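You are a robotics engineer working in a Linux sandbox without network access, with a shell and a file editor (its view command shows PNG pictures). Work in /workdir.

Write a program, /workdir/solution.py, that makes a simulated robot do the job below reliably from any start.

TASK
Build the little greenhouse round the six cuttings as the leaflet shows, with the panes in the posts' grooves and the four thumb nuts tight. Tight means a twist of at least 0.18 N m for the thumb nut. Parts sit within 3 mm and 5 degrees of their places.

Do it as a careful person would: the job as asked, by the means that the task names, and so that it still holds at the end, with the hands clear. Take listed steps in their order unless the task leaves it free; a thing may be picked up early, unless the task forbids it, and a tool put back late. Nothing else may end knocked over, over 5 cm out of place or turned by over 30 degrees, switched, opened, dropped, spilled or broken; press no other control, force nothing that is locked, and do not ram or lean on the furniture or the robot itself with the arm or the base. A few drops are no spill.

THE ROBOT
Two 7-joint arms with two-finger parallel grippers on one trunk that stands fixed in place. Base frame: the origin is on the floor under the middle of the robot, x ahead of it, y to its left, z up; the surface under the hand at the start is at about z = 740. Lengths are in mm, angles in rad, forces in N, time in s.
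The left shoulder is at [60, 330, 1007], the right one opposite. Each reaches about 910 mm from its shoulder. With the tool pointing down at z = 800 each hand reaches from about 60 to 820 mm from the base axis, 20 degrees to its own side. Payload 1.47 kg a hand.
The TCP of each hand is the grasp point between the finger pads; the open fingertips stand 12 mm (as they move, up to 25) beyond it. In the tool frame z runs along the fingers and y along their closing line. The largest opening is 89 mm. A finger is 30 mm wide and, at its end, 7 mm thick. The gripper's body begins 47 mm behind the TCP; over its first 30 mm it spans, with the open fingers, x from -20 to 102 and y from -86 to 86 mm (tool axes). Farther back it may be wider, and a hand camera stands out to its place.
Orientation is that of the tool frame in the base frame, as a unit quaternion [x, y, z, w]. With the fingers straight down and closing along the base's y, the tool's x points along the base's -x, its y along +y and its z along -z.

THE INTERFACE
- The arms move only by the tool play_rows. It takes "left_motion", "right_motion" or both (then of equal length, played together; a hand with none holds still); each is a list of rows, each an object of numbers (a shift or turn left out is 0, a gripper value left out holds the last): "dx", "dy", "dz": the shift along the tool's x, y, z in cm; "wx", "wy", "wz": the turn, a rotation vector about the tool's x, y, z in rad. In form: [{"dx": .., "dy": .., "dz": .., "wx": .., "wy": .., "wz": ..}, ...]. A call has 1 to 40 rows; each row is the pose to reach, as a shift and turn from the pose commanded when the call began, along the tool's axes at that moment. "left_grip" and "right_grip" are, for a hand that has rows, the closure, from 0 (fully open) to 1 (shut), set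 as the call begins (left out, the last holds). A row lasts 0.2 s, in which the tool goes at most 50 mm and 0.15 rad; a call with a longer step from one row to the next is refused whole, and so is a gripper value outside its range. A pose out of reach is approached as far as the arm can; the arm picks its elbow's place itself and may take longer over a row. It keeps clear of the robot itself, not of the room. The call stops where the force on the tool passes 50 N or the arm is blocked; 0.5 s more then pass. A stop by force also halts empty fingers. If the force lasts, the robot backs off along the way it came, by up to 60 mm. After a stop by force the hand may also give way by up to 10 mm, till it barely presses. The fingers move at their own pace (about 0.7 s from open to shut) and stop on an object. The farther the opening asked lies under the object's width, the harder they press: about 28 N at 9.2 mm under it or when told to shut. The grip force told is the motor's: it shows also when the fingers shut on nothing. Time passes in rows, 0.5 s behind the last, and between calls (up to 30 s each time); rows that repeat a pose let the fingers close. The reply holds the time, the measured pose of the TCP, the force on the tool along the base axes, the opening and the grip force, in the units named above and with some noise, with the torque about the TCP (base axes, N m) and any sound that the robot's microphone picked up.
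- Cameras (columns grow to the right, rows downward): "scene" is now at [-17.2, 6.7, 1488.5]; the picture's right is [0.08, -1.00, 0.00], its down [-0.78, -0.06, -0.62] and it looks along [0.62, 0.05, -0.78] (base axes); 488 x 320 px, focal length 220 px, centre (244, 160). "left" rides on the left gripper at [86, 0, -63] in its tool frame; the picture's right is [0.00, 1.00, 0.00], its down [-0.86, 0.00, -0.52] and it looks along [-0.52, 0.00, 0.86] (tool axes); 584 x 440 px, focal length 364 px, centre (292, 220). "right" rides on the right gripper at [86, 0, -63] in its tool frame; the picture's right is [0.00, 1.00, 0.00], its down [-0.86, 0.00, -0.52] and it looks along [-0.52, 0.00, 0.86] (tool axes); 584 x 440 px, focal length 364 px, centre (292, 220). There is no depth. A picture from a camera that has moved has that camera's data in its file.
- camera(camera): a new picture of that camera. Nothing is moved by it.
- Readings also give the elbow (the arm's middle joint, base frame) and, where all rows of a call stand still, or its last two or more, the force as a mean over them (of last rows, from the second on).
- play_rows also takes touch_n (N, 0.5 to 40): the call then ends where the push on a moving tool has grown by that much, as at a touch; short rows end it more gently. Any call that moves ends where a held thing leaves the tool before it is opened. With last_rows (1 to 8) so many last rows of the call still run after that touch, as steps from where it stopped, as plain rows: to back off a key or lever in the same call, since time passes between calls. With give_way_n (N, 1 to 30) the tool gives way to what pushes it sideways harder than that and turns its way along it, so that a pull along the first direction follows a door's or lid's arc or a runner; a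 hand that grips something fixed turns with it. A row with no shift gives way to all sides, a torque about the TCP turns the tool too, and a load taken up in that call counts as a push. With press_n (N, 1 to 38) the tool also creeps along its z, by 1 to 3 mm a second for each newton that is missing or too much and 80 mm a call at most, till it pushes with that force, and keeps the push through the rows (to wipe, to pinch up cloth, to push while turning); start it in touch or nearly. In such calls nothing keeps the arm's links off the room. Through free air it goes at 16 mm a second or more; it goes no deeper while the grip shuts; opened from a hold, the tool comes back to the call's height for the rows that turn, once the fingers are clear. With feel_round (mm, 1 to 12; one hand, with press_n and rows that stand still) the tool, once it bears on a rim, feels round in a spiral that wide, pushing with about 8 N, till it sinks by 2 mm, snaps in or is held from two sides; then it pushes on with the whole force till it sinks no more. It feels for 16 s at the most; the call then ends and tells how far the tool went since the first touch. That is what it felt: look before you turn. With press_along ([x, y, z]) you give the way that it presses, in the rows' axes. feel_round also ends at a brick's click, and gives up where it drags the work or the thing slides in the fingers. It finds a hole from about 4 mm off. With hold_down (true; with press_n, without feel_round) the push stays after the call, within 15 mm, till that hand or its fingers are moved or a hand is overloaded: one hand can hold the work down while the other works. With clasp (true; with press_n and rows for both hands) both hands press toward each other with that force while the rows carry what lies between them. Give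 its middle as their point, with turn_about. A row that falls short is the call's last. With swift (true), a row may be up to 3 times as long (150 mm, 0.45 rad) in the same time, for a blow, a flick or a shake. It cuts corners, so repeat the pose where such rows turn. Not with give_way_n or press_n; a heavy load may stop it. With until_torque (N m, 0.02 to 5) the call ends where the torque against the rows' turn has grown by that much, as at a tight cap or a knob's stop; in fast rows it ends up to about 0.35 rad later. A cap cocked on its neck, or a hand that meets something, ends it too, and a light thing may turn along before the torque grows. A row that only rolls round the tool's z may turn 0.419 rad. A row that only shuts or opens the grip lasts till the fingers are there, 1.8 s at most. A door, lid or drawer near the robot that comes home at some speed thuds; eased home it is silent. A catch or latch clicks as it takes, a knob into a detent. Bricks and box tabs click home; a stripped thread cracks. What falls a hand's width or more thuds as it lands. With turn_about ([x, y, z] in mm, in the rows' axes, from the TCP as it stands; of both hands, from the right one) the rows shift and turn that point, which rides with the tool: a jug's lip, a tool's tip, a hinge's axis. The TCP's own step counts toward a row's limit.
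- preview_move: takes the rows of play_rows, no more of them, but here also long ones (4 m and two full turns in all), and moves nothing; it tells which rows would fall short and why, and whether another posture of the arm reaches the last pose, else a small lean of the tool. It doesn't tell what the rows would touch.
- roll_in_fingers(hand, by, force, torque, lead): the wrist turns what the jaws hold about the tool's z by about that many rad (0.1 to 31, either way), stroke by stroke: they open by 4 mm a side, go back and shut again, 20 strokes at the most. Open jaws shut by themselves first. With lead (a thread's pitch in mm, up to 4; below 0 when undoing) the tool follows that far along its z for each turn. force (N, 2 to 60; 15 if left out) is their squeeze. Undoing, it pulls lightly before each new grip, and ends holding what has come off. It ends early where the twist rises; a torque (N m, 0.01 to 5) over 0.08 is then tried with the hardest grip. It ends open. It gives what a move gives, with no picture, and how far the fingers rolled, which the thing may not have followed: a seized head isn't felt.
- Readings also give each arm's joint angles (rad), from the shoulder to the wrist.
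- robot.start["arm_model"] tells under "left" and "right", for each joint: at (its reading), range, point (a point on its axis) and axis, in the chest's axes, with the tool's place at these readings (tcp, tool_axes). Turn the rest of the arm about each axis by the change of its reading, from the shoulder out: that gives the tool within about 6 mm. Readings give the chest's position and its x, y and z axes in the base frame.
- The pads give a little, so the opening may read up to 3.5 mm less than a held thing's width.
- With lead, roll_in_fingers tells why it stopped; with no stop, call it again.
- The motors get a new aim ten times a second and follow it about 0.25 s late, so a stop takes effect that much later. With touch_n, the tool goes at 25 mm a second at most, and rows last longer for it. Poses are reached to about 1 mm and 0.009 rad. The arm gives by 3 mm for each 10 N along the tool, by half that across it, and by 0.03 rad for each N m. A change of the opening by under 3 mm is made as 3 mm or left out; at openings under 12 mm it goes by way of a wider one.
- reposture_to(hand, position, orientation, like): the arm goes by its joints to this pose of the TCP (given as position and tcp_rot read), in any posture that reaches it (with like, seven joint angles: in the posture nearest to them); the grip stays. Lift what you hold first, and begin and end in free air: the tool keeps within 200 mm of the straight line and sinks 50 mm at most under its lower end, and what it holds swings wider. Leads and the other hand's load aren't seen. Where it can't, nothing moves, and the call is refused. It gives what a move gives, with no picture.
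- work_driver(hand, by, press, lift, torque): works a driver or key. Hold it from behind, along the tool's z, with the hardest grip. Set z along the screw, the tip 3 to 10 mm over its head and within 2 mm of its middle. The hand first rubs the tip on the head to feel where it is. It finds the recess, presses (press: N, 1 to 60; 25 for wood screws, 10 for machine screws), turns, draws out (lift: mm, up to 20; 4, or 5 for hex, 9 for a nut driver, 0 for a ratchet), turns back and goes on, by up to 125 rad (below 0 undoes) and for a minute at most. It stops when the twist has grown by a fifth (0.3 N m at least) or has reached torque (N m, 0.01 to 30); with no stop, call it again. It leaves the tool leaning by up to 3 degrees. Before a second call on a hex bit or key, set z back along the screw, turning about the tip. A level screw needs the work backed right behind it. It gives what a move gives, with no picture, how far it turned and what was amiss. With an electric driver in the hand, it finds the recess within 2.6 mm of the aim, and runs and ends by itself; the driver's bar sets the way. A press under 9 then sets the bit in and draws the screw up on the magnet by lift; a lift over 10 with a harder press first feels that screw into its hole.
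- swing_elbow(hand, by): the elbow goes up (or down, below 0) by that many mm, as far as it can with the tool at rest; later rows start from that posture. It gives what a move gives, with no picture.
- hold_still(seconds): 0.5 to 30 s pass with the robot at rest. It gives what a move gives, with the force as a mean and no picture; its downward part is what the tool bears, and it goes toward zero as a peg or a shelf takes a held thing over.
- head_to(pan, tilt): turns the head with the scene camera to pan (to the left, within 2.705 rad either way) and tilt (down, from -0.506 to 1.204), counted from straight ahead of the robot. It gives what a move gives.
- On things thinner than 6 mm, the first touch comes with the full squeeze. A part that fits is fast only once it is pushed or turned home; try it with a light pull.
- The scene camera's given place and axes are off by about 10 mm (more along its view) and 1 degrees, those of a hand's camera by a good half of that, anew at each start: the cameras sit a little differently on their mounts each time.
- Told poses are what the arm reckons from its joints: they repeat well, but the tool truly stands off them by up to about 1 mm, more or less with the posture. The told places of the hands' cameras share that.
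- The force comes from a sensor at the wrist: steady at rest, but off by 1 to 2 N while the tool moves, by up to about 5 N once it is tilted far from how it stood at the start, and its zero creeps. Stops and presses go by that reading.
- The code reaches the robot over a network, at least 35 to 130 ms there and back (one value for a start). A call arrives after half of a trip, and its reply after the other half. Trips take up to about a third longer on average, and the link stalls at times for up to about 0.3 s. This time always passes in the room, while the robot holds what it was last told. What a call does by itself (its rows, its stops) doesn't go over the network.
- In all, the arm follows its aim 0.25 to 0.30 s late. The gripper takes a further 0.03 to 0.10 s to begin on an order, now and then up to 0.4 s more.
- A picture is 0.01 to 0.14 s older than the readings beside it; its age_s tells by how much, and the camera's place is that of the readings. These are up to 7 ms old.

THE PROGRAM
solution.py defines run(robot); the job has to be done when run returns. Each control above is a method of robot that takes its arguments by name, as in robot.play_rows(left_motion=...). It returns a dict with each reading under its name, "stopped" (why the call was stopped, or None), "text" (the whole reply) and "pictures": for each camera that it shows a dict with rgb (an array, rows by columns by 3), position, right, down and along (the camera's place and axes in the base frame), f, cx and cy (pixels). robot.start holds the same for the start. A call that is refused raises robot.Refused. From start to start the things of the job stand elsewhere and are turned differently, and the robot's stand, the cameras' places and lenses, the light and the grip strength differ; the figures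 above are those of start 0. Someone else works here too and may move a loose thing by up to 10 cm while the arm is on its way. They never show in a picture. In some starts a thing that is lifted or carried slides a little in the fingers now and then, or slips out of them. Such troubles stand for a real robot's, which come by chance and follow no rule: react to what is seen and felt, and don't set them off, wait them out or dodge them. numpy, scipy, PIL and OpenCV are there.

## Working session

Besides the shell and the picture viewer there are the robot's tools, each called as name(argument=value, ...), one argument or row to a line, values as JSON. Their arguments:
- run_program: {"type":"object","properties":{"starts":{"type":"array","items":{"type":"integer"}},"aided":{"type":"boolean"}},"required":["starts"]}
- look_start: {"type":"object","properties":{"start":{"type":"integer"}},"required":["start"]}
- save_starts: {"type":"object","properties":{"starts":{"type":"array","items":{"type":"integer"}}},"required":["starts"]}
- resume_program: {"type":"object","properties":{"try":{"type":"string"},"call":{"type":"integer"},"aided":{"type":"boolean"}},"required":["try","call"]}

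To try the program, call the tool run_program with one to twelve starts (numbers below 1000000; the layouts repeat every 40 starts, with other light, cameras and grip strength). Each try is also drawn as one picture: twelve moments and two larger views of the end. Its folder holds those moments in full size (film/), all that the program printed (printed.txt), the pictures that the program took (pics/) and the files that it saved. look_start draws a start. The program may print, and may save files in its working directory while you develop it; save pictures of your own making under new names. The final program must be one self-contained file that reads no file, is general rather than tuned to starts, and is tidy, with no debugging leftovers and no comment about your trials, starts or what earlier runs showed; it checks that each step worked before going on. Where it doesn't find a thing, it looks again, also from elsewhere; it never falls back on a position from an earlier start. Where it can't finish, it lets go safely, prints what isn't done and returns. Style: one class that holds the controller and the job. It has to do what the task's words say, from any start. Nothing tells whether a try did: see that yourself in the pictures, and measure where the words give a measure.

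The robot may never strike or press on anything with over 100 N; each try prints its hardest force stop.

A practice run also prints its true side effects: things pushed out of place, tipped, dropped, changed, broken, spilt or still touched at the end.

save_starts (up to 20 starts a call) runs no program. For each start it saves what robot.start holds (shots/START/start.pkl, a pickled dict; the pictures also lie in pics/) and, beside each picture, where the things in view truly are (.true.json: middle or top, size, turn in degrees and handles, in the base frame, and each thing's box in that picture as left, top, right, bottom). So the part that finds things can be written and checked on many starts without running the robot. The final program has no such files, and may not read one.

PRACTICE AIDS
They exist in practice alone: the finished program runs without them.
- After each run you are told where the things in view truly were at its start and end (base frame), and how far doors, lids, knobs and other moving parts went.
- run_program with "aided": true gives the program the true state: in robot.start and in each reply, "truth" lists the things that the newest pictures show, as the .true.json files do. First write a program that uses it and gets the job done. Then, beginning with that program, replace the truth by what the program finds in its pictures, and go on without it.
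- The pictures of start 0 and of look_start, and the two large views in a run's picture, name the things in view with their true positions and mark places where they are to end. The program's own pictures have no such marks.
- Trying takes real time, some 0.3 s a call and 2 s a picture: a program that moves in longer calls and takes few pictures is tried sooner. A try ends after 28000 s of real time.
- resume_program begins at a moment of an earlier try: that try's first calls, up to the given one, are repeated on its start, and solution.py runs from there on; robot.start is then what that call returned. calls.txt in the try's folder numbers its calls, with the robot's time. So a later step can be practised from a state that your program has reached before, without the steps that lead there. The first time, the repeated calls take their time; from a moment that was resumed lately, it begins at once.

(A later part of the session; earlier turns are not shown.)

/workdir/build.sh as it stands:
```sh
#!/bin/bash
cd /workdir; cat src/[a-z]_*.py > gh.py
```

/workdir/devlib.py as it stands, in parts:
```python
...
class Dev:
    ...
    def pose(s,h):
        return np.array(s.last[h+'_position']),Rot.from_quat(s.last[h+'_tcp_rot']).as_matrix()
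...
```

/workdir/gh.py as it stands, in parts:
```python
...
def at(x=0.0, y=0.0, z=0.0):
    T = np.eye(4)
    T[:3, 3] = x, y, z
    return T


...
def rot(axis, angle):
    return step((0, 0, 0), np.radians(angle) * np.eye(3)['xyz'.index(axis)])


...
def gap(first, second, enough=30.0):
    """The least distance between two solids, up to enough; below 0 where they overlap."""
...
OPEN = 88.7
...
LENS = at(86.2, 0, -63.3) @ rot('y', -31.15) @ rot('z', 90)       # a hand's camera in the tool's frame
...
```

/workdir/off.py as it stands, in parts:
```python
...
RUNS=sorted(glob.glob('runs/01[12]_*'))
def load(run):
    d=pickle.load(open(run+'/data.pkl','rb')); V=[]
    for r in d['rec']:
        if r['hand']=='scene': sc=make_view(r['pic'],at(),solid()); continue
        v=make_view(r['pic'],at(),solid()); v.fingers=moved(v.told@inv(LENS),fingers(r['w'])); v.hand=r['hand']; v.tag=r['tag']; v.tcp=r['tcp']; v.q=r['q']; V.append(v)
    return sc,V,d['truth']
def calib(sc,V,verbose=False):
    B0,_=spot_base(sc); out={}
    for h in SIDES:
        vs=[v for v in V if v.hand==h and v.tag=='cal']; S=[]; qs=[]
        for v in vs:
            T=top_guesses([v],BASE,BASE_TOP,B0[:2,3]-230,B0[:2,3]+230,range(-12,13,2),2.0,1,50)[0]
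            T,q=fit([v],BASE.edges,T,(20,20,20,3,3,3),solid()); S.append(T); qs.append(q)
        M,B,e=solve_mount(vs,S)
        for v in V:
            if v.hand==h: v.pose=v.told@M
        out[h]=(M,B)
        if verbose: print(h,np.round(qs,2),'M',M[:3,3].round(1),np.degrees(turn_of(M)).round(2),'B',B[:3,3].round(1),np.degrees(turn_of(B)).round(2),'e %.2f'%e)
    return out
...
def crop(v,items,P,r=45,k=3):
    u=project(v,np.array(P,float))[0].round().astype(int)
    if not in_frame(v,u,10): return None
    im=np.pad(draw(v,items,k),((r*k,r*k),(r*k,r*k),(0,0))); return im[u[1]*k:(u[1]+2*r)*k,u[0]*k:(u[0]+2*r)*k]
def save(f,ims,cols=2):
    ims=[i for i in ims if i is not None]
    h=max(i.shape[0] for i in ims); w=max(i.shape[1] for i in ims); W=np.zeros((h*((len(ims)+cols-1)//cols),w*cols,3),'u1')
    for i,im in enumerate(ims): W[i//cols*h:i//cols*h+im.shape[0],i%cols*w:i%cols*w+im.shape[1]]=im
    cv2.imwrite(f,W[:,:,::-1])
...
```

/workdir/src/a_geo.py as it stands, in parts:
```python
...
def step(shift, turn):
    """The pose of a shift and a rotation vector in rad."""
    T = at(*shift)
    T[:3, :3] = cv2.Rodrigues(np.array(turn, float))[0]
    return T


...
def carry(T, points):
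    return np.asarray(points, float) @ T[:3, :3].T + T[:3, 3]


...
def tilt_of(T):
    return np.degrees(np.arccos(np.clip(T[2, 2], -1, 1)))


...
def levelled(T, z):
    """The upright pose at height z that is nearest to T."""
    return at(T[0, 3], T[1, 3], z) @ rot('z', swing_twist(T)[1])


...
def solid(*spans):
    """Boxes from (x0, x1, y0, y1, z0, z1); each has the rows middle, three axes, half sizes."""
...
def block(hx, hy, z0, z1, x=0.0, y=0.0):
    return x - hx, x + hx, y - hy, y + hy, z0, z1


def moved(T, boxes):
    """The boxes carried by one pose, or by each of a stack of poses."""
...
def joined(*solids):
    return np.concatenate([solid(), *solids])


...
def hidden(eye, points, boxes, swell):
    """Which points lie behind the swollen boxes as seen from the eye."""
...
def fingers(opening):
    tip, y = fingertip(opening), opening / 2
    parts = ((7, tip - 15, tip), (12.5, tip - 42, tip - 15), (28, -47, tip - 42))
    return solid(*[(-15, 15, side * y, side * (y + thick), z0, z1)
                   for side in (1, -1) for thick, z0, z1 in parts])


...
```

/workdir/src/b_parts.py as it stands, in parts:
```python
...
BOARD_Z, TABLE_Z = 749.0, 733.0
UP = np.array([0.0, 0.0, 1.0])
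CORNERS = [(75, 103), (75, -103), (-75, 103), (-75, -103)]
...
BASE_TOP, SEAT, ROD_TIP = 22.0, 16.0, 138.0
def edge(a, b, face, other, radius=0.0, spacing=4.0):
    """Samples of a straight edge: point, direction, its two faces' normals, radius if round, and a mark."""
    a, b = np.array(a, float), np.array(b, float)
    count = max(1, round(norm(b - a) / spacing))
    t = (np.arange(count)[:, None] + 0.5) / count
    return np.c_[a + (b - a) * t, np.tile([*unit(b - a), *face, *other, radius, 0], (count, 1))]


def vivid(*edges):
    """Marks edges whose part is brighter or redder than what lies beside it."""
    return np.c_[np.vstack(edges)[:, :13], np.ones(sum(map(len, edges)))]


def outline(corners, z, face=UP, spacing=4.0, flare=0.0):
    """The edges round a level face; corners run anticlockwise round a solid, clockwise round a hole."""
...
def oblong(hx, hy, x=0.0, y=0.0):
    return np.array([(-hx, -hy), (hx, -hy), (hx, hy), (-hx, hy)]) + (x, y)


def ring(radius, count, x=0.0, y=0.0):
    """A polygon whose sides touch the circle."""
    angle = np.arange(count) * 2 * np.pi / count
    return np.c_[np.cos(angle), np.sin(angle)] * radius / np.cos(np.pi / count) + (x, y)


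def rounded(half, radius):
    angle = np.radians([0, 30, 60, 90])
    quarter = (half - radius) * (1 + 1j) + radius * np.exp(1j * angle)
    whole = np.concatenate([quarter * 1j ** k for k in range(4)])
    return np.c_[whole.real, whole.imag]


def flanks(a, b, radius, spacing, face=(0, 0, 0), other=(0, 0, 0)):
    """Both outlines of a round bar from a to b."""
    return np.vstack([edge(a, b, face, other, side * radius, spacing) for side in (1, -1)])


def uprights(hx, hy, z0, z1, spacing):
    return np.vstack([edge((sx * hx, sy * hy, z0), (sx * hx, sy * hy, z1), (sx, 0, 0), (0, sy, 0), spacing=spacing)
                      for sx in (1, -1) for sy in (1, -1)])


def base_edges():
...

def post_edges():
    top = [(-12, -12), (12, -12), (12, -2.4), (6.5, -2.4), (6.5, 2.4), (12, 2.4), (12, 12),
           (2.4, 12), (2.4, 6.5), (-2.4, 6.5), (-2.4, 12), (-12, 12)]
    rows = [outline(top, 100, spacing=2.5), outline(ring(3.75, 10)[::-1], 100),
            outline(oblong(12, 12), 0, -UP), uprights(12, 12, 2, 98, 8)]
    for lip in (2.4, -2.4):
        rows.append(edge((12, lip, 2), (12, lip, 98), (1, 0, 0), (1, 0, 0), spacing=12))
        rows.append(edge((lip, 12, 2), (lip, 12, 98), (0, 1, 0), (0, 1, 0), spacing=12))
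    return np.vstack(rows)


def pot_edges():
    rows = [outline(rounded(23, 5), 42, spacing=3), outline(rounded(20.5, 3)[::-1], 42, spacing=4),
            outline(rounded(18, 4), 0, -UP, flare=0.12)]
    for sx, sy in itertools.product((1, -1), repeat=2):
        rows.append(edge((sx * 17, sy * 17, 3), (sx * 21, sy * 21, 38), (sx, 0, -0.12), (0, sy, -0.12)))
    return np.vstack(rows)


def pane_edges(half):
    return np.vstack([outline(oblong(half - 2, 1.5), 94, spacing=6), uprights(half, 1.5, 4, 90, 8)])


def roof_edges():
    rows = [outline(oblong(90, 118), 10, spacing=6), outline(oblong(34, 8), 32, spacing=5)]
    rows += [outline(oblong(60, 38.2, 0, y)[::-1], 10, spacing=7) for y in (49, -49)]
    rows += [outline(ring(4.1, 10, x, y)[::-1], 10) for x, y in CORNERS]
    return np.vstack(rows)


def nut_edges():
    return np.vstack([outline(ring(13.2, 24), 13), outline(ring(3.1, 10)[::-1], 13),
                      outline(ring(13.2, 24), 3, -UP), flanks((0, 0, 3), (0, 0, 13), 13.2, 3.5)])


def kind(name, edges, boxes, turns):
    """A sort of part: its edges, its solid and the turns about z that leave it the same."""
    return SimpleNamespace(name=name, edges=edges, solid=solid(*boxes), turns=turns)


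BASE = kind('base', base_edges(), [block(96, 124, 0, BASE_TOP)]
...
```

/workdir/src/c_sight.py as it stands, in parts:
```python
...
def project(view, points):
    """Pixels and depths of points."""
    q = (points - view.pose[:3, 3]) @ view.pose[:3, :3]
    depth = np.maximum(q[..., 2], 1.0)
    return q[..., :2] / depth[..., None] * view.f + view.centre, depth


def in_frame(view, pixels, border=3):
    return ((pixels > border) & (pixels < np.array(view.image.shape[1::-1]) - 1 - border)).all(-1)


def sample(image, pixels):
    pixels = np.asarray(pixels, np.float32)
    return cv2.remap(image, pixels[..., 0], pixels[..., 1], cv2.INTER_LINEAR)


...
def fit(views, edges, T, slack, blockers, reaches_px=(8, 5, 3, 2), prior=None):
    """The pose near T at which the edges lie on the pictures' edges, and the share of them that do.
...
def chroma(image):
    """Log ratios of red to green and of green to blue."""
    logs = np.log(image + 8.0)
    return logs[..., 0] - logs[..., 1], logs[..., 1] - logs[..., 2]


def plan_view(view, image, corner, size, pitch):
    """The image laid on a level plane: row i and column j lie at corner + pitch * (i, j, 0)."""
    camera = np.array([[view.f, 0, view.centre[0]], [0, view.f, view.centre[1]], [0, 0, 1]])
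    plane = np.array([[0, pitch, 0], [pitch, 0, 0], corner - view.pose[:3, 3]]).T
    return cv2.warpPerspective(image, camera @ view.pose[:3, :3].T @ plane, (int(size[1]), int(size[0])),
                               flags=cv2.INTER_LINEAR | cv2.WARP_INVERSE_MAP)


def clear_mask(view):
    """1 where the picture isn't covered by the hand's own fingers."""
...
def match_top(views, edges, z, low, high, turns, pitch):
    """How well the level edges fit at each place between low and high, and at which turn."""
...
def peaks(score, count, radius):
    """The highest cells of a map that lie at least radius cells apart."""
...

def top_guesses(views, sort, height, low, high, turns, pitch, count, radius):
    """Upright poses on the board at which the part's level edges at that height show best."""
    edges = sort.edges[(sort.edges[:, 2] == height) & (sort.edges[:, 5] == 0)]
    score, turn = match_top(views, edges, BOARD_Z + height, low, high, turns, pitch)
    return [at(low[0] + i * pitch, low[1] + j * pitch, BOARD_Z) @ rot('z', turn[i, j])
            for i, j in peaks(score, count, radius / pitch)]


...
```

View /workdir/v/a.png

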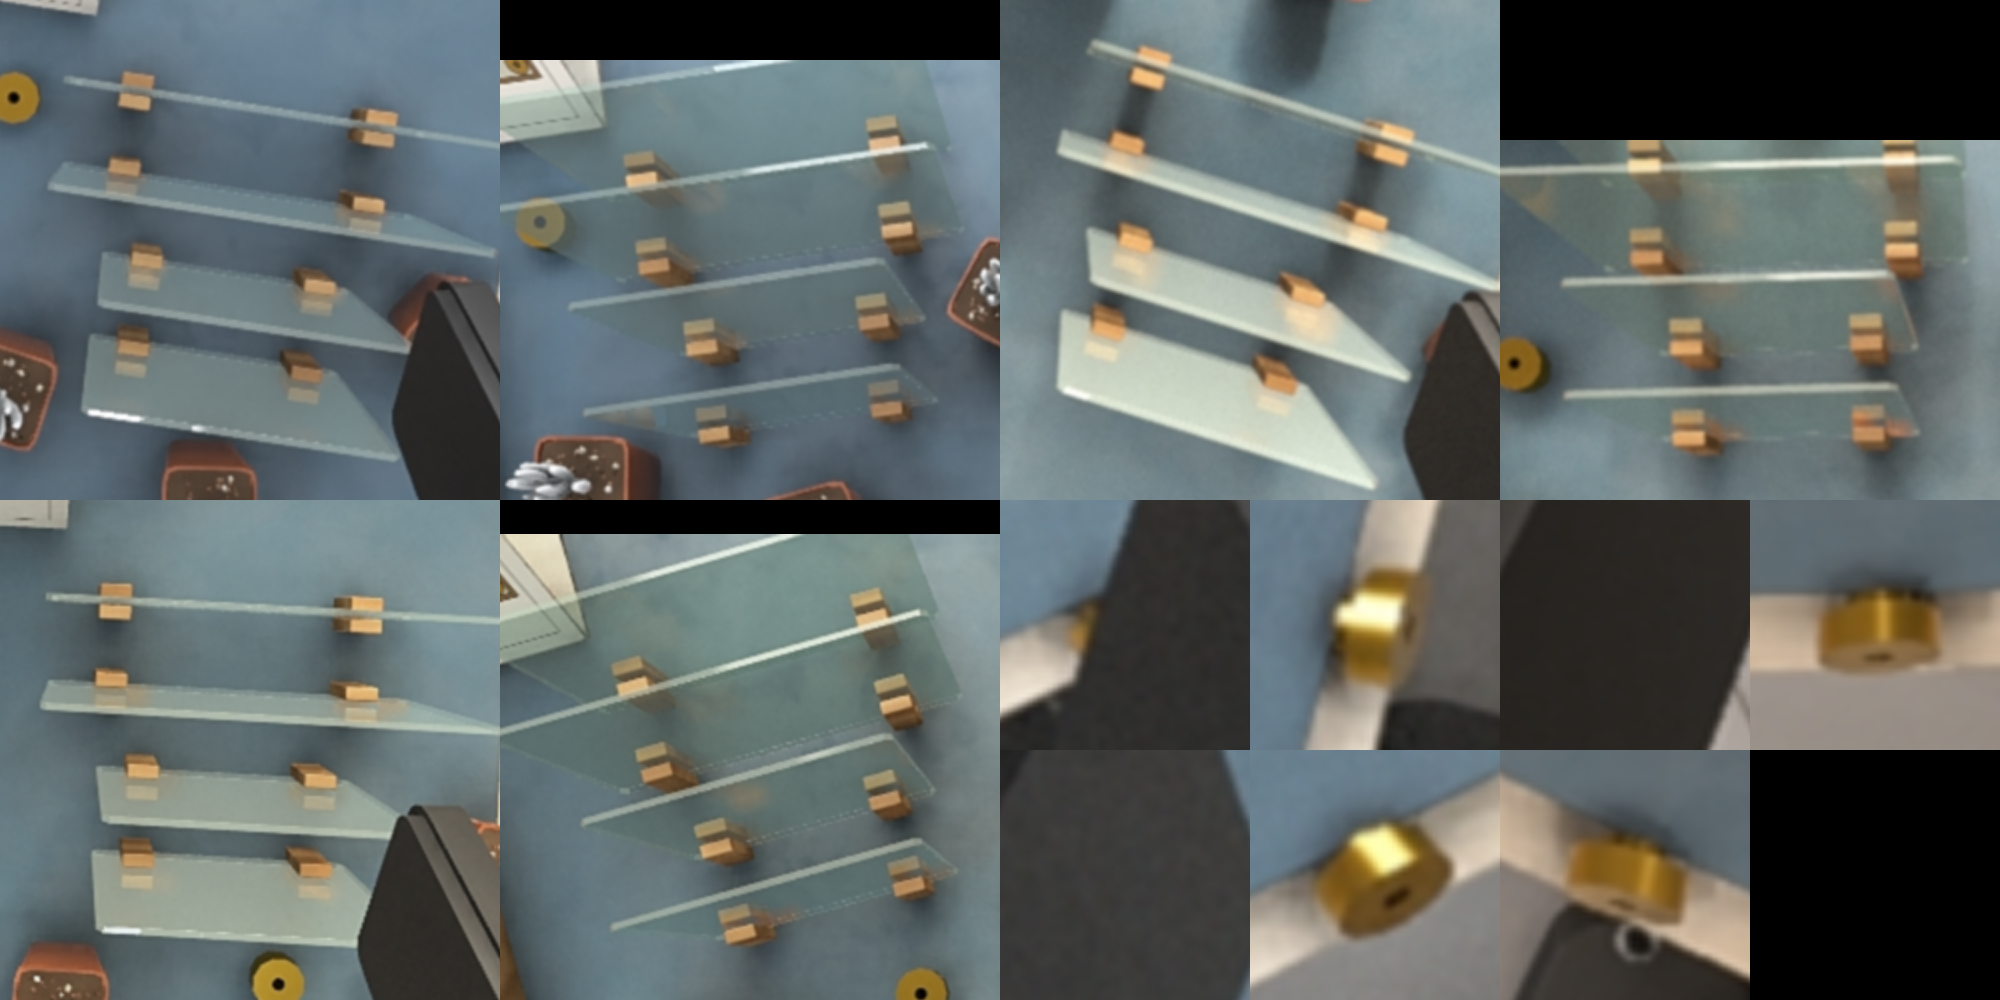

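```bash
cd /workdir; python3 - <<'E'
s=open('src/b_parts.py').read()
a=s.index('def rounded'); b=s.index('def flanks')
s=s[:a]+s[b:]
a=s.index('def post_edges')
s=s[:a]+'''def post_edges():
    top = [(-12, -12), (12, -12), (12, -2.4), (6.5, -2.4), (6.5, 2.4), (12, 2.4), (12, 12),
           (2.4, 12), (2.4, 6.5), (-2.4, 6.5), (-2.4, 12), (-12, 12)]
    rows = [vivid(outline(top, 100, spacing=2.5), outline(ring(3.75, 10)[::-1], 100)),
            outline(oblong(12, 12), 0, -UP), uprights(12, 12, 2, 98, 8)]
    for lip in (2.4, -2.4):
        rows.append(edge((12, lip, 2), (12, lip, 98), (1, 0, 0), (1, 0, 0), spacing=12))
        rows.append(edge((lip, 12, 2), (lip, 12, 98), (0, 1, 0), (0, 1, 0), spacing=12))
    return np.vstack(rows)


def pot_edges():
    rim = np.outer(1j ** np.arange(4), [22.85, 22.6 + 18.5j, 20.6 + 20.6j, 18.5 + 22.6j]).ravel()
    rim = np.c_[rim.real, rim.imag]
    rows = [outline(rim, 42), outline(0.93 * rim[::-1], 42), outline(0.75 * rim, 0, -UP, flare=0.12)]
    for x, y in itertools.product((1, -1), repeat=2):
        rows.append(flanks((11.8 * x, 11.8 * y, 3), (15.5 * x, 15.5 * y, 36), 6, 4, (x, 0, -0.12), (0, y, -0.12)))
    return vivid(*rows)


def pane_edges(half):
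    return vivid(outline(oblong(half - 1.5, 1.5), 94, spacing=6), uprights(half, 1.5, 4, 90, 6))


def roof_edges():
    rows = [outline(oblong(90, 118), 10, spacing=6), outline(oblong(34, 8), 32, spacing=5)]
    rows += [outline(oblong(60, 38.2, 0, y)[::-1], 10, spacing=7) for y in (49, -49)]
    rows += [outline(ring(4.1, 10, x, y)[::-1], 10) for x, y in CORNERS]
    return np.vstack(rows)


def nut_edges():
    return np.vstack([outline(ring(13.2, 24), 13), vivid(outline(ring(3.1, 10)[::-1], 13)),
                      outline(ring(13.2, 24), 3, -UP), flanks((0, 0, 3), (0, 0, 13), 13.2, 3.5)])


def finger_edges():
    """The outlines of the open fingers, in the tool's frame."""
    rows = []
    for side in (1, -1):
        pad, back = side * OPEN / 2, side * (OPEN / 2 + 7.7)
        rows += [edge((-10, pad, 10.7), (11, pad, 10.7), (0, -side, 0), UP, spacing=2),
                 edge((-14.4, pad, 7), (-14.4, pad, -7), (0, -side, 0), (-1, 0, 0), spacing=1.5),
                 edge((15, back, -3), (15, back, 9), (1, 0, 0), (0, side, 0), spacing=1.5),
                 edge((15, pad + 3 * side, 10.7), (15, pad + 6 * side, 10.7), (1, 0, 0), UP, spacing=0.75)]
    return np.vstack(rows)


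def kind(name, count, top, edges, boxes, turns):
    """A sort of part: how many there are, its top face's height, its edges and solid, and its like turns."""
    return SimpleNamespace(name=name, count=count, top=top, edges=edges, solid=solid(*boxes), turns=turns)


BASE = kind('base', 1, BASE_TOP, base_edges(),
            [block(96, 124, 0, BASE_TOP)] + [block(3, 3, BASE_TOP, ROD_TIP, x, y) for x, y in CORNERS], (0, 180))
POT = kind('cutting', 6, 42, pot_edges(),
           [block(19.5, 19.5, 0, 20), block(22.8, 22.8, 20, 42), block(13, 13, 42, 84)], (0, 90, 180, 270))
POST = kind('post', 4, 100, post_edges(), [block(12, 12, 0, 100)], (0,))
SHORT_PANE = kind('short pane', 2, 94, pane_edges(67.5), [block(67.5, 1.5, 0, 94)], (0, 180))
LONG_PANE = kind('long pane', 2, 94, pane_edges(95.5), [block(95.5, 1.5, 0, 94)], (0, 180))
ROOF = kind('roof', 1, 10, roof_edges(), [block(90, 118, 0, 10), block(34, 8, 10, 32)], (0, 180))
NUT = kind('nut', 4, 13, nut_edges(), [block(12.5, 12.5, 0, 13)], tuple(range(0, 360, 30)))
PANES = (SHORT_PANE, LONG_PANE)
FINGER_EDGES = finger_edges()

'''
open('src/b_parts.py','w').write(s)
s=open('src/c_sight.py').read()
a=s.index('def top_guesses'); 
s=s[:a]+'''def top_guesses(views, sort, low, high, turns, pitch, count):
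    """Upright poses on the board at which the outline of the part's top face shows best."""
    edges = sort.edges[(sort.edges[:, 2] == sort.top) & (sort.edges[:, 5] == 0)]
    score, turn = match_top(views, edges, BOARD_Z + sort.top, low, high, turns, pitch)
    return [at(low[0] + i * pitch, low[1] + j * pitch, BOARD_Z) @ rot('z', turn[i, j])
            for i, j in peaks(score, count, 20 / pitch)]


def colour_mask(view, sort):
    """How much each pixel looks like the board (for None) or like that sort of part, from 0 to 1."""
    red, yellow = chroma(view.image)
    if sort is POT:
        like = np.minimum(red - 0.13, red - yellow + 0.06)
    elif sort is NUT:
        like = np.minimum(yellow - red - 0.3, yellow - 0.45)
    elif sort is POST:
        like = np.minimum(red + 0.05, 0.12 - np.maximum(red, yellow))
    else:
        like = np.minimum(-0.02 - red, 0.06 - yellow)
    return np.clip(0.5 + 10 * like, 0, 1)


def colour_map(views, sort, corner, size, pitch):
    """The mean of the colour masks on a level plane, and how many views see each place."""
    total = cover = 0
    for view in views:
        clear = clear_mask(view)
        total = total + plan_view(view, colour_mask(view, sort) * clear, corner, size, pitch)
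        cover = cover + plan_view(view, clear, corner, size, pitch)
    return total / np.maximum(cover, 1), cover


def colour_guesses(views, sort, low, high, count):
    """Places on the board or beside it where the part's colour gathers."""
    width = 2 * sort.solid[0, 4, 0]
    corner, pitch = np.array([*low, BOARD_Z + 0.45 * width]), 2.0
    share = colour_map(views, sort, corner, np.ceil((np.array(high) - low) / pitch), pitch)[0]
    score = cv2.GaussianBlur(share, (0, 0), width / 4 / pitch) - 0.2
    return [corner + (i * pitch, j * pitch, 0) for i, j in peaks(score, count, 1.1 * width / pitch)]


def tumble_guesses(views, sort, place, random):
    """Poses near the place, turned any way, in which the part lies within its colour in all views."""
    middle = sort.top / 2 * UP
    skin = sort.edges[random.choice(len(sort.edges), 48, replace=False), :3] - middle
    skin = np.vstack([0.93 * skin[:36], 0.5 * skin[36:]])
    masks = []
    for view in views:
        like = colour_mask(view, sort) if sort is not NUT else np.maximum(colour_mask(view, NUT), view.image[..., 1] > 250)
        masks.append(cv2.GaussianBlur(np.where(clear_mask(view) > 0, like, 0.7).astype(np.float32), (0, 0), 1.5))
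    turns = Rotation.random(3000, random_state=random)
    places = place + random.normal(0, (5, 5, 7), (3000, 3))
    for spread in (3.0, 2.0, 1.2, 0.7, 0.0):
        points = skin @ turns.as_matrix().transpose(0, 2, 1) + places[:, None]
        score = sum(sample(mask, project(view, points)[0]).mean(1) for view, mask in zip(views, masks))
        score -= abs(np.clip(points[..., 2].min(1), TABLE_Z, BOARD_Z + 2) - points[..., 2].min(1)) * 0.03 * len(views)
        axes, order, leaders = turns.apply(UP), np.argsort(-score), []
        while len(order) and len(leaders) < 20:
            leaders.append(order[0])
            order = order[axes[order] @ axes[order[0]] < 0.9]
        again = np.repeat(leaders, 50 if spread else 1)
        turns = Rotation.from_rotvec(random.normal(0, 0.06 * spread, (len(again), 3))) * turns[again]
        places = places[again] + random.normal(0, spread, (len(again), 3))
    return [step(p, w) @ at(*-middle) for p, w in zip(places[:6], turns[:6].as_rotvec())]


def spot_base(view):
    """The base's rough place in the scene picture: a wooden oblong with the blue board round it."""
    corner, pitch = np.array([300.0, -600.0, BOARD_Z + 12]), 4.0
    warm = sum(chroma(view.image))
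    wood, blue = (plan_view(view, mask.astype(np.float32), corner, (175, 300), pitch)
                  for mask in (warm > 0.35, warm < 0.0))
    inner, outer = (62, 48), (82, 68)
    share = np.prod(inner) / np.prod(outer)
    border = (cv2.blur(blue, outer) - share * cv2.blur(blue, inner)) / (1 - share)
    score = cv2.blur(wood, inner) * border
    i, j = np.unravel_index(score.argmax(), score.shape)
    return at(corner[0] + i * pitch, corner[1] + j * pitch, BOARD_Z), score[i, j]


def solve_mount(views, sightings):
    """The camera's offset on its mount, from several sightings of the base and from the open fingers.

    Also gives the base's pose and how well the sightings agree, in mm.
    """
    marks = np.array([(x, y, z) for x, y in CORNERS for z in (BASE_TOP, 80)])
    tips = np.array([(0, OPEN / 2, 8), (0, -OPEN / 2, 8)])
    in_camera = [carry(inv(view.pose) @ T, marks) for view, T in zip(views, sightings)]
    first = levelled(sightings[0], BOARD_Z)
    slack = np.array([7, 7, 7, 0.012, 0.012, 0.012, 100, 100, 0.7, 0.002, 0.002, 1])

    def misses(x, tips_seen):
        mount, places = step(x[:3], x[3:6]), carry(first @ step(x[6:9], x[9:]), marks)
        rows = [np.ravel(carry(view.told @ mount, q) - places) / 1.5 for view, q in zip(views, in_camera)]
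        if tips_seen is not None:
            rows.append(np.ravel(carry(LENS @ mount, tips_seen) - tips) / 0.05)
        return np.concatenate([x / slack] + rows)

    best = least_squares(misses, np.zeros(12), x_scale=slack, loss='soft_l1', args=(None,))
    lens = LENS @ step(best.x[:3], best.x[3:6])
    from_tool = [SimpleNamespace(**{**vars(view), 'pose': lens, 'fingers': solid()}) for view in views]
    T, support = fit(from_tool, FINGER_EDGES, at(), (1, 1, 1, 0.3, 0.3, 0.3), solid(), (8, 6, 3, 2))
    if support > 0.5:
        best = least_squares(misses, best.x, x_scale=slack, args=(carry(inv(lens) @ T, tips),))
    return step(best.x[:3], best.x[3:6]), first @ step(best.x[6:9], best.x[9:]), 1.5 * best.fun[12:].std()


def seeing(views, point, count=5):
    """The nearest views that have the point in clear sight."""
    def clear(view):
        return in_frame(view, project(view, point)[0], 20) and not hidden(view.pose[:3, 3], point[None], view.fingers, 6)[0]
    return sorted(filter(clear, views), key=lambda view: norm(view.pose[:3, 3] - point))[:count]


def fit_part(views, sort, T, blockers, upright):
    """Fits a part that stands on the board, or one that may lie any way."""
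    slack = (6, 6, 0.7, 0.3, 0.3, 10) if upright else (6, 6, 6, 15, 15, 15)
    return fit(seeing(views, carry(T, sort.top / 2 * UP)), sort.edges, T, slack, blockers, (5, 3, 2))


def detect(views, sort, low, high, blockers, random):
    """Poses and support of all that looks like that sort of part between low and high, the best first."""
    found = []
    if sort in (POT, NUT):
        for place in colour_guesses(views, sort, low, high, sort.count + 4):
            near = seeing(views, place)
            if near and gap(moved(at(*place), solid(block(2, 2, -2, 2))), blockers) > 0:
                turns = range(0, 90, 6) if sort is POT else [0]
                fits = [fit_part(near, sort, T, blockers, True)
                        for T in top_guesses(near, sort, place[:2] - 45, place[:2] + 45, turns, 1.0, 2)
                        if norm(T[:2, 3] - place[:2]) < 20]
                best = max([support for _, support in fits] + [0])
                if best < 0.55:
                    fits += [(T, support - 0.04) for T, support in (
                        fit_part(near, sort, T, blockers, False) for T in tumble_guesses(near, sort, place, random))]
                found.append(max(fits, key=lambda f: f[1]))
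    else:
        turns, pitch = (range(0, 90, 8), 1.0) if sort is POST else (range(0, 180, 2), 2.0)
        for T in top_guesses(views, sort, low, high, turns, pitch, sort.count + 6):
            fits = [fit_part(views, sort, T @ rot('z', turn), blockers, True)
                    for turn in (range(0, 360, 90) if sort is POST else [0])]
            found.append(max(fits, key=lambda f: f[1]))
    return sorted(found, key=lambda f: -f[1])

'''
open('src/c_sight.py','w').write(s)
s=open('off.py').read(); s=s.replace("BASE,BASE_TOP,B0[:2,3]-230,B0[:2,3]+230,range(-12,13,2),2.0,1,50)","BASE,B0[:2,3]-230,B0[:2,3]+230,range(-12,13,2),2.0,1)"); open('off.py','w').write(s)
E
sed -i 's/if sort in (POT, NUT):/if sort is POT or sort is NUT:/' src/c_sight.py
./build.sh; python3 off.py | cut -c1-200 | grep -v runs | cut -d']' -f2- | head -8
cat > t7.py <<'E'
from off import *
np.set_printoptions(linewidth=200,suppress=True,precision=1)
rnd=np.random.default_rng(0); sorts=[globals()[a] for a in sys.argv[1:]]
for run in RUNS:
    sc,V,tr=load(run); C=calib(sc,V); B=C['right'][1]; pickle.dump((V,tr,B),open('/tmp/'+run[5:]+'.pkl','wb')); b=B[:3,3]
    blk=joined(moved(B,BASE.solid),moved(at(*b),solid((150,300,-215,215,-20,200),(-300,300,-800,-545,-20,60))))
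    for sort in sorts:
        t=time.time(); F=detect(V,sort,b[:2]-(240,570),b[:2]+(280,560),blk,rnd); o=[]
        for T,q in F[:sort.count+3]:
            c=carry(T,[0,0,{'cutting':42,'roof':16}.get(sort.name,sort.top/2)]); m=min([(norm(c-t['centre']),t['tilt']) for t in tr if sort.name in t['name']])
            o.append('%.2f/%s/t%.0f%s'%(q,'%.1f'%m[0] if m[0]<30 else str((c-b)[:2].round().astype(int)),tilt_of(T),'(%d)'%m[1] if m[1] and m[0]<30 else ''))
        print(run[9:],sort.name,'%.0fs'%(time.time()-t),' '.join(o))
E
python3 t7.py POT NUT
```

```text
 M [ 2.  -3.5  1.9] [-0.34 -0.22  0.14] B [615.3  65.8 749.3] [ 0.   -0.01  0.02] e 0.13
 M [-1.2  0.5 -6.1] [0.17 0.11 0.42] B [617.8  64.7 749.5] [-0.   -0.13  0.09] e 0.52
 M [1.4 1.4 3.6] [ 0.71 -0.03 -0.59] B [714.9  65.3 749. ] [ 0.01 -0.01  0.03] e 0.30
 M [-3.   0.2 10.2] [-0.11  0.05  0.62] B [715.1  65.7 748.4] [ 0.01 -0.02  0.06] e 0.27
 M [0.  0.1 9.1] [-0.38 -0.04  0.33] B [714.9  15.5 749.4] [ 0.   -0.    0.17] e 0.40
 M [ 2.6 -2.1  2.3] [0.61 0.05 0.25] B [714.   15.6 748.1] [0.01 0.02 0.1 ] e 0.30
 M [1.  2.5 5.7] [ 0.53 -0.43 -0.18] B [665.3  15.2 748.7] [0.01 0.   0.16] e 0.46
 M [-0.9 -2.  -3.7] [-0.57  0.57  0.31] B [664.8  15.2 748.1] [ 0.04 -0.02  0.06] e 0.29
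start0 cutting 0s 0.86/2.7/t0 0.70/2.8/t0 0.64/2.7/t0 0.63/3.0/t0 0.62/2.3/t0 0.38/4.9/t81(66)
start0 nut 0s 0.76/[ -50 -165]/t0 0.72/[-156 -152]/t0 0.71/[-94 177]/t0 0.33/5.3/t58(49)
start18 cutting 1s 0.80/0.7/t0 0.67/1.7/t0 0.65/1.0/t0 0.63/1.0/t0 0.55/0.9/t0 0.29/4.9/t36 0.28/[ -74 -469]/t0
start18 nut 0s 0.86/[-198  170]/t0 0.76/[-196 -122]/t0 0.74/0.6/t0 0.73/[ 16 180]/t0
start43 cutting 1s 0.71/1.4/t0 0.70/1.2/t0 0.67/1.6/t0 0.61/2.1/t0 0.60/6.6/t80(83) 0.58/0.9/t0 0.58/3.3/t1
start43 nut 0s 0.81/[-169  146]/t0 0.79/[-200   70]/t0 0.72/[ 108 -174]/t0 0.25/2.6/t85(49)
start53 cutting 0s 0.76/0.8/t0 0.67/1.0/t0 0.64/1.8/t0 0.60/0.7/t0 0.59/0.9/t0 0.54/5.2/t88(70) 0.26/18.8/t89(70)
start53 nut 0s 0.76/0.7/t0 0.64/[  59 -160]/t0 0.61/[-175 -208]/t0 0.61/[-215  121]/t132
start57 cutting 0s 0.70/0.1/t0 0.62/1.1/t0 0.62/0.8/t0 0.62/0.7/t0 0.62/1.2/t0 0.57/1.1/t0
start57 nut 0s 0.83/[-95 177]/t0 0.80/[-193   33]/t0 0.75/[106 206]/t0 0.74/1.0/t0
start64 cutting 1s 0.73/1.4/t0 0.47/1.4/t0 0.47/0.9/t0 0.46/1.3/t0 0.24/5.2/t0(13) 0.20/5.9/t0(20) 0.10/[250 557]/t0
start64 nut 0s 0.82/1.0/t0 0.71/[ 68 176]/t0 0.64/[-97 166]/t0 0.47/3.6/t136(43)
start68 cutting 1s 0.60/0.8/t0 0.55/0.9/t0 0.55/1.1/t0 0.51/0.8/t0 0.40/1.1/t0 0.26/1.7/t83(83) 0.02/[114 521]/t123
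start68 nut 0s 0.79/[-190 -138]/t0 0.78/[-169  154]/t0 0.74/[  23 -162]/t0 0.44/3.8/t74(59)
start73 cutting 1s 0.73/1.9/t0 0.72/1.7/t0 0.72/2.0/t0 0.69/1.3/t0 0.59/3.5/t18(18) 0.29/26.5/t88(23) 0.16/11.9/t25 0.15/[ -49 -477]/t102
start73 nut 0s 0.88/[-139 -345]/t0 0.84/[-137  -17]/t0 0.83/[-189  236]/t0 0.79/1.7/t0
start77 cutting 1s 0.63/2.9/t0 0.55/1.4/t0 0.53/1.9/t0 0.48/2.2/t0 0.35/[-139 -474]/t84 0.21/[ -25 -468]/t0 0.16/[ -71 -470]/t0
start77 nut 0s 0.73/1.7/t0 0.71/[-187 -157]/t0 0.66/[ -3 200]/t0 0.56/[-90 152]/t0
start79 cutting 1s 0.66/2.0/t0 0.59/2.5/t0 0.56/1.7/t0 0.54/1.9/t0 0.50/1.6/t0 0.46/[-166 -489]/t103 0.27/15.4/t40
start79 nut 0s 0.85/1.2/t0 0.81/1.7/t0 0.74/[-164  133]/t0 0.67/[ -73 -333]/t0
```

```bash
cd /workdir; cat > t8.py <<'E'
from off import *
rnd=np.random.default_rng(0); ims=[]
for r in ('012_start53','012_start64','012_start73','012_start77','012_start79'):
    V,tr,B=pickle.load(open('/tmp/'+r+'.pkl','rb'))
    t=[t for t in tr if t['tilt'] and 'cut' in t['name']][-1]; c=np.array(t['centre'])
    near=seeing(V,c); G=colour_guesses(V,POT,c[:2]-60,c[:2]+60,3); g=min(G,key=lambda g:norm(g-c))
    Ts=tumble_guesses(near,POT,g,rnd); print(r,len(near),(g-c).round(),[round(tilt_of(T)) for T in Ts],t['tilt'])
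    for v in (near+near)[:3]:
        ims.append(crop(v,[(POT.edges,Ts[0])],c,50,3))
        w=SimpleNamespace(**vars(v)); w.image=np.dstack([colour_mask(v,POT)*255]*3); ims.append(crop(w,[],c,50,3))
save('v/a.png',ims,6)
E
python3 t8.py
```

```text
012_start53 1 [-4. 22. -5.] [166, 150, 6, 104, 78, 78] 70
012_start64 3 [  2.  14. -19.] [28, 55, 116, 168, 73, 116] 13
012_start73 3 [ 10.  18. -18.] [40, 138, 2, 115, 33, 33] 23
012_start77 3 [ 6. 24. -4.] [41, 74, 156, 175, 13, 40] 69
012_start79 1 [ 6. 20. -6.] [169, 98, 79, 76, 8, 109] 65
```

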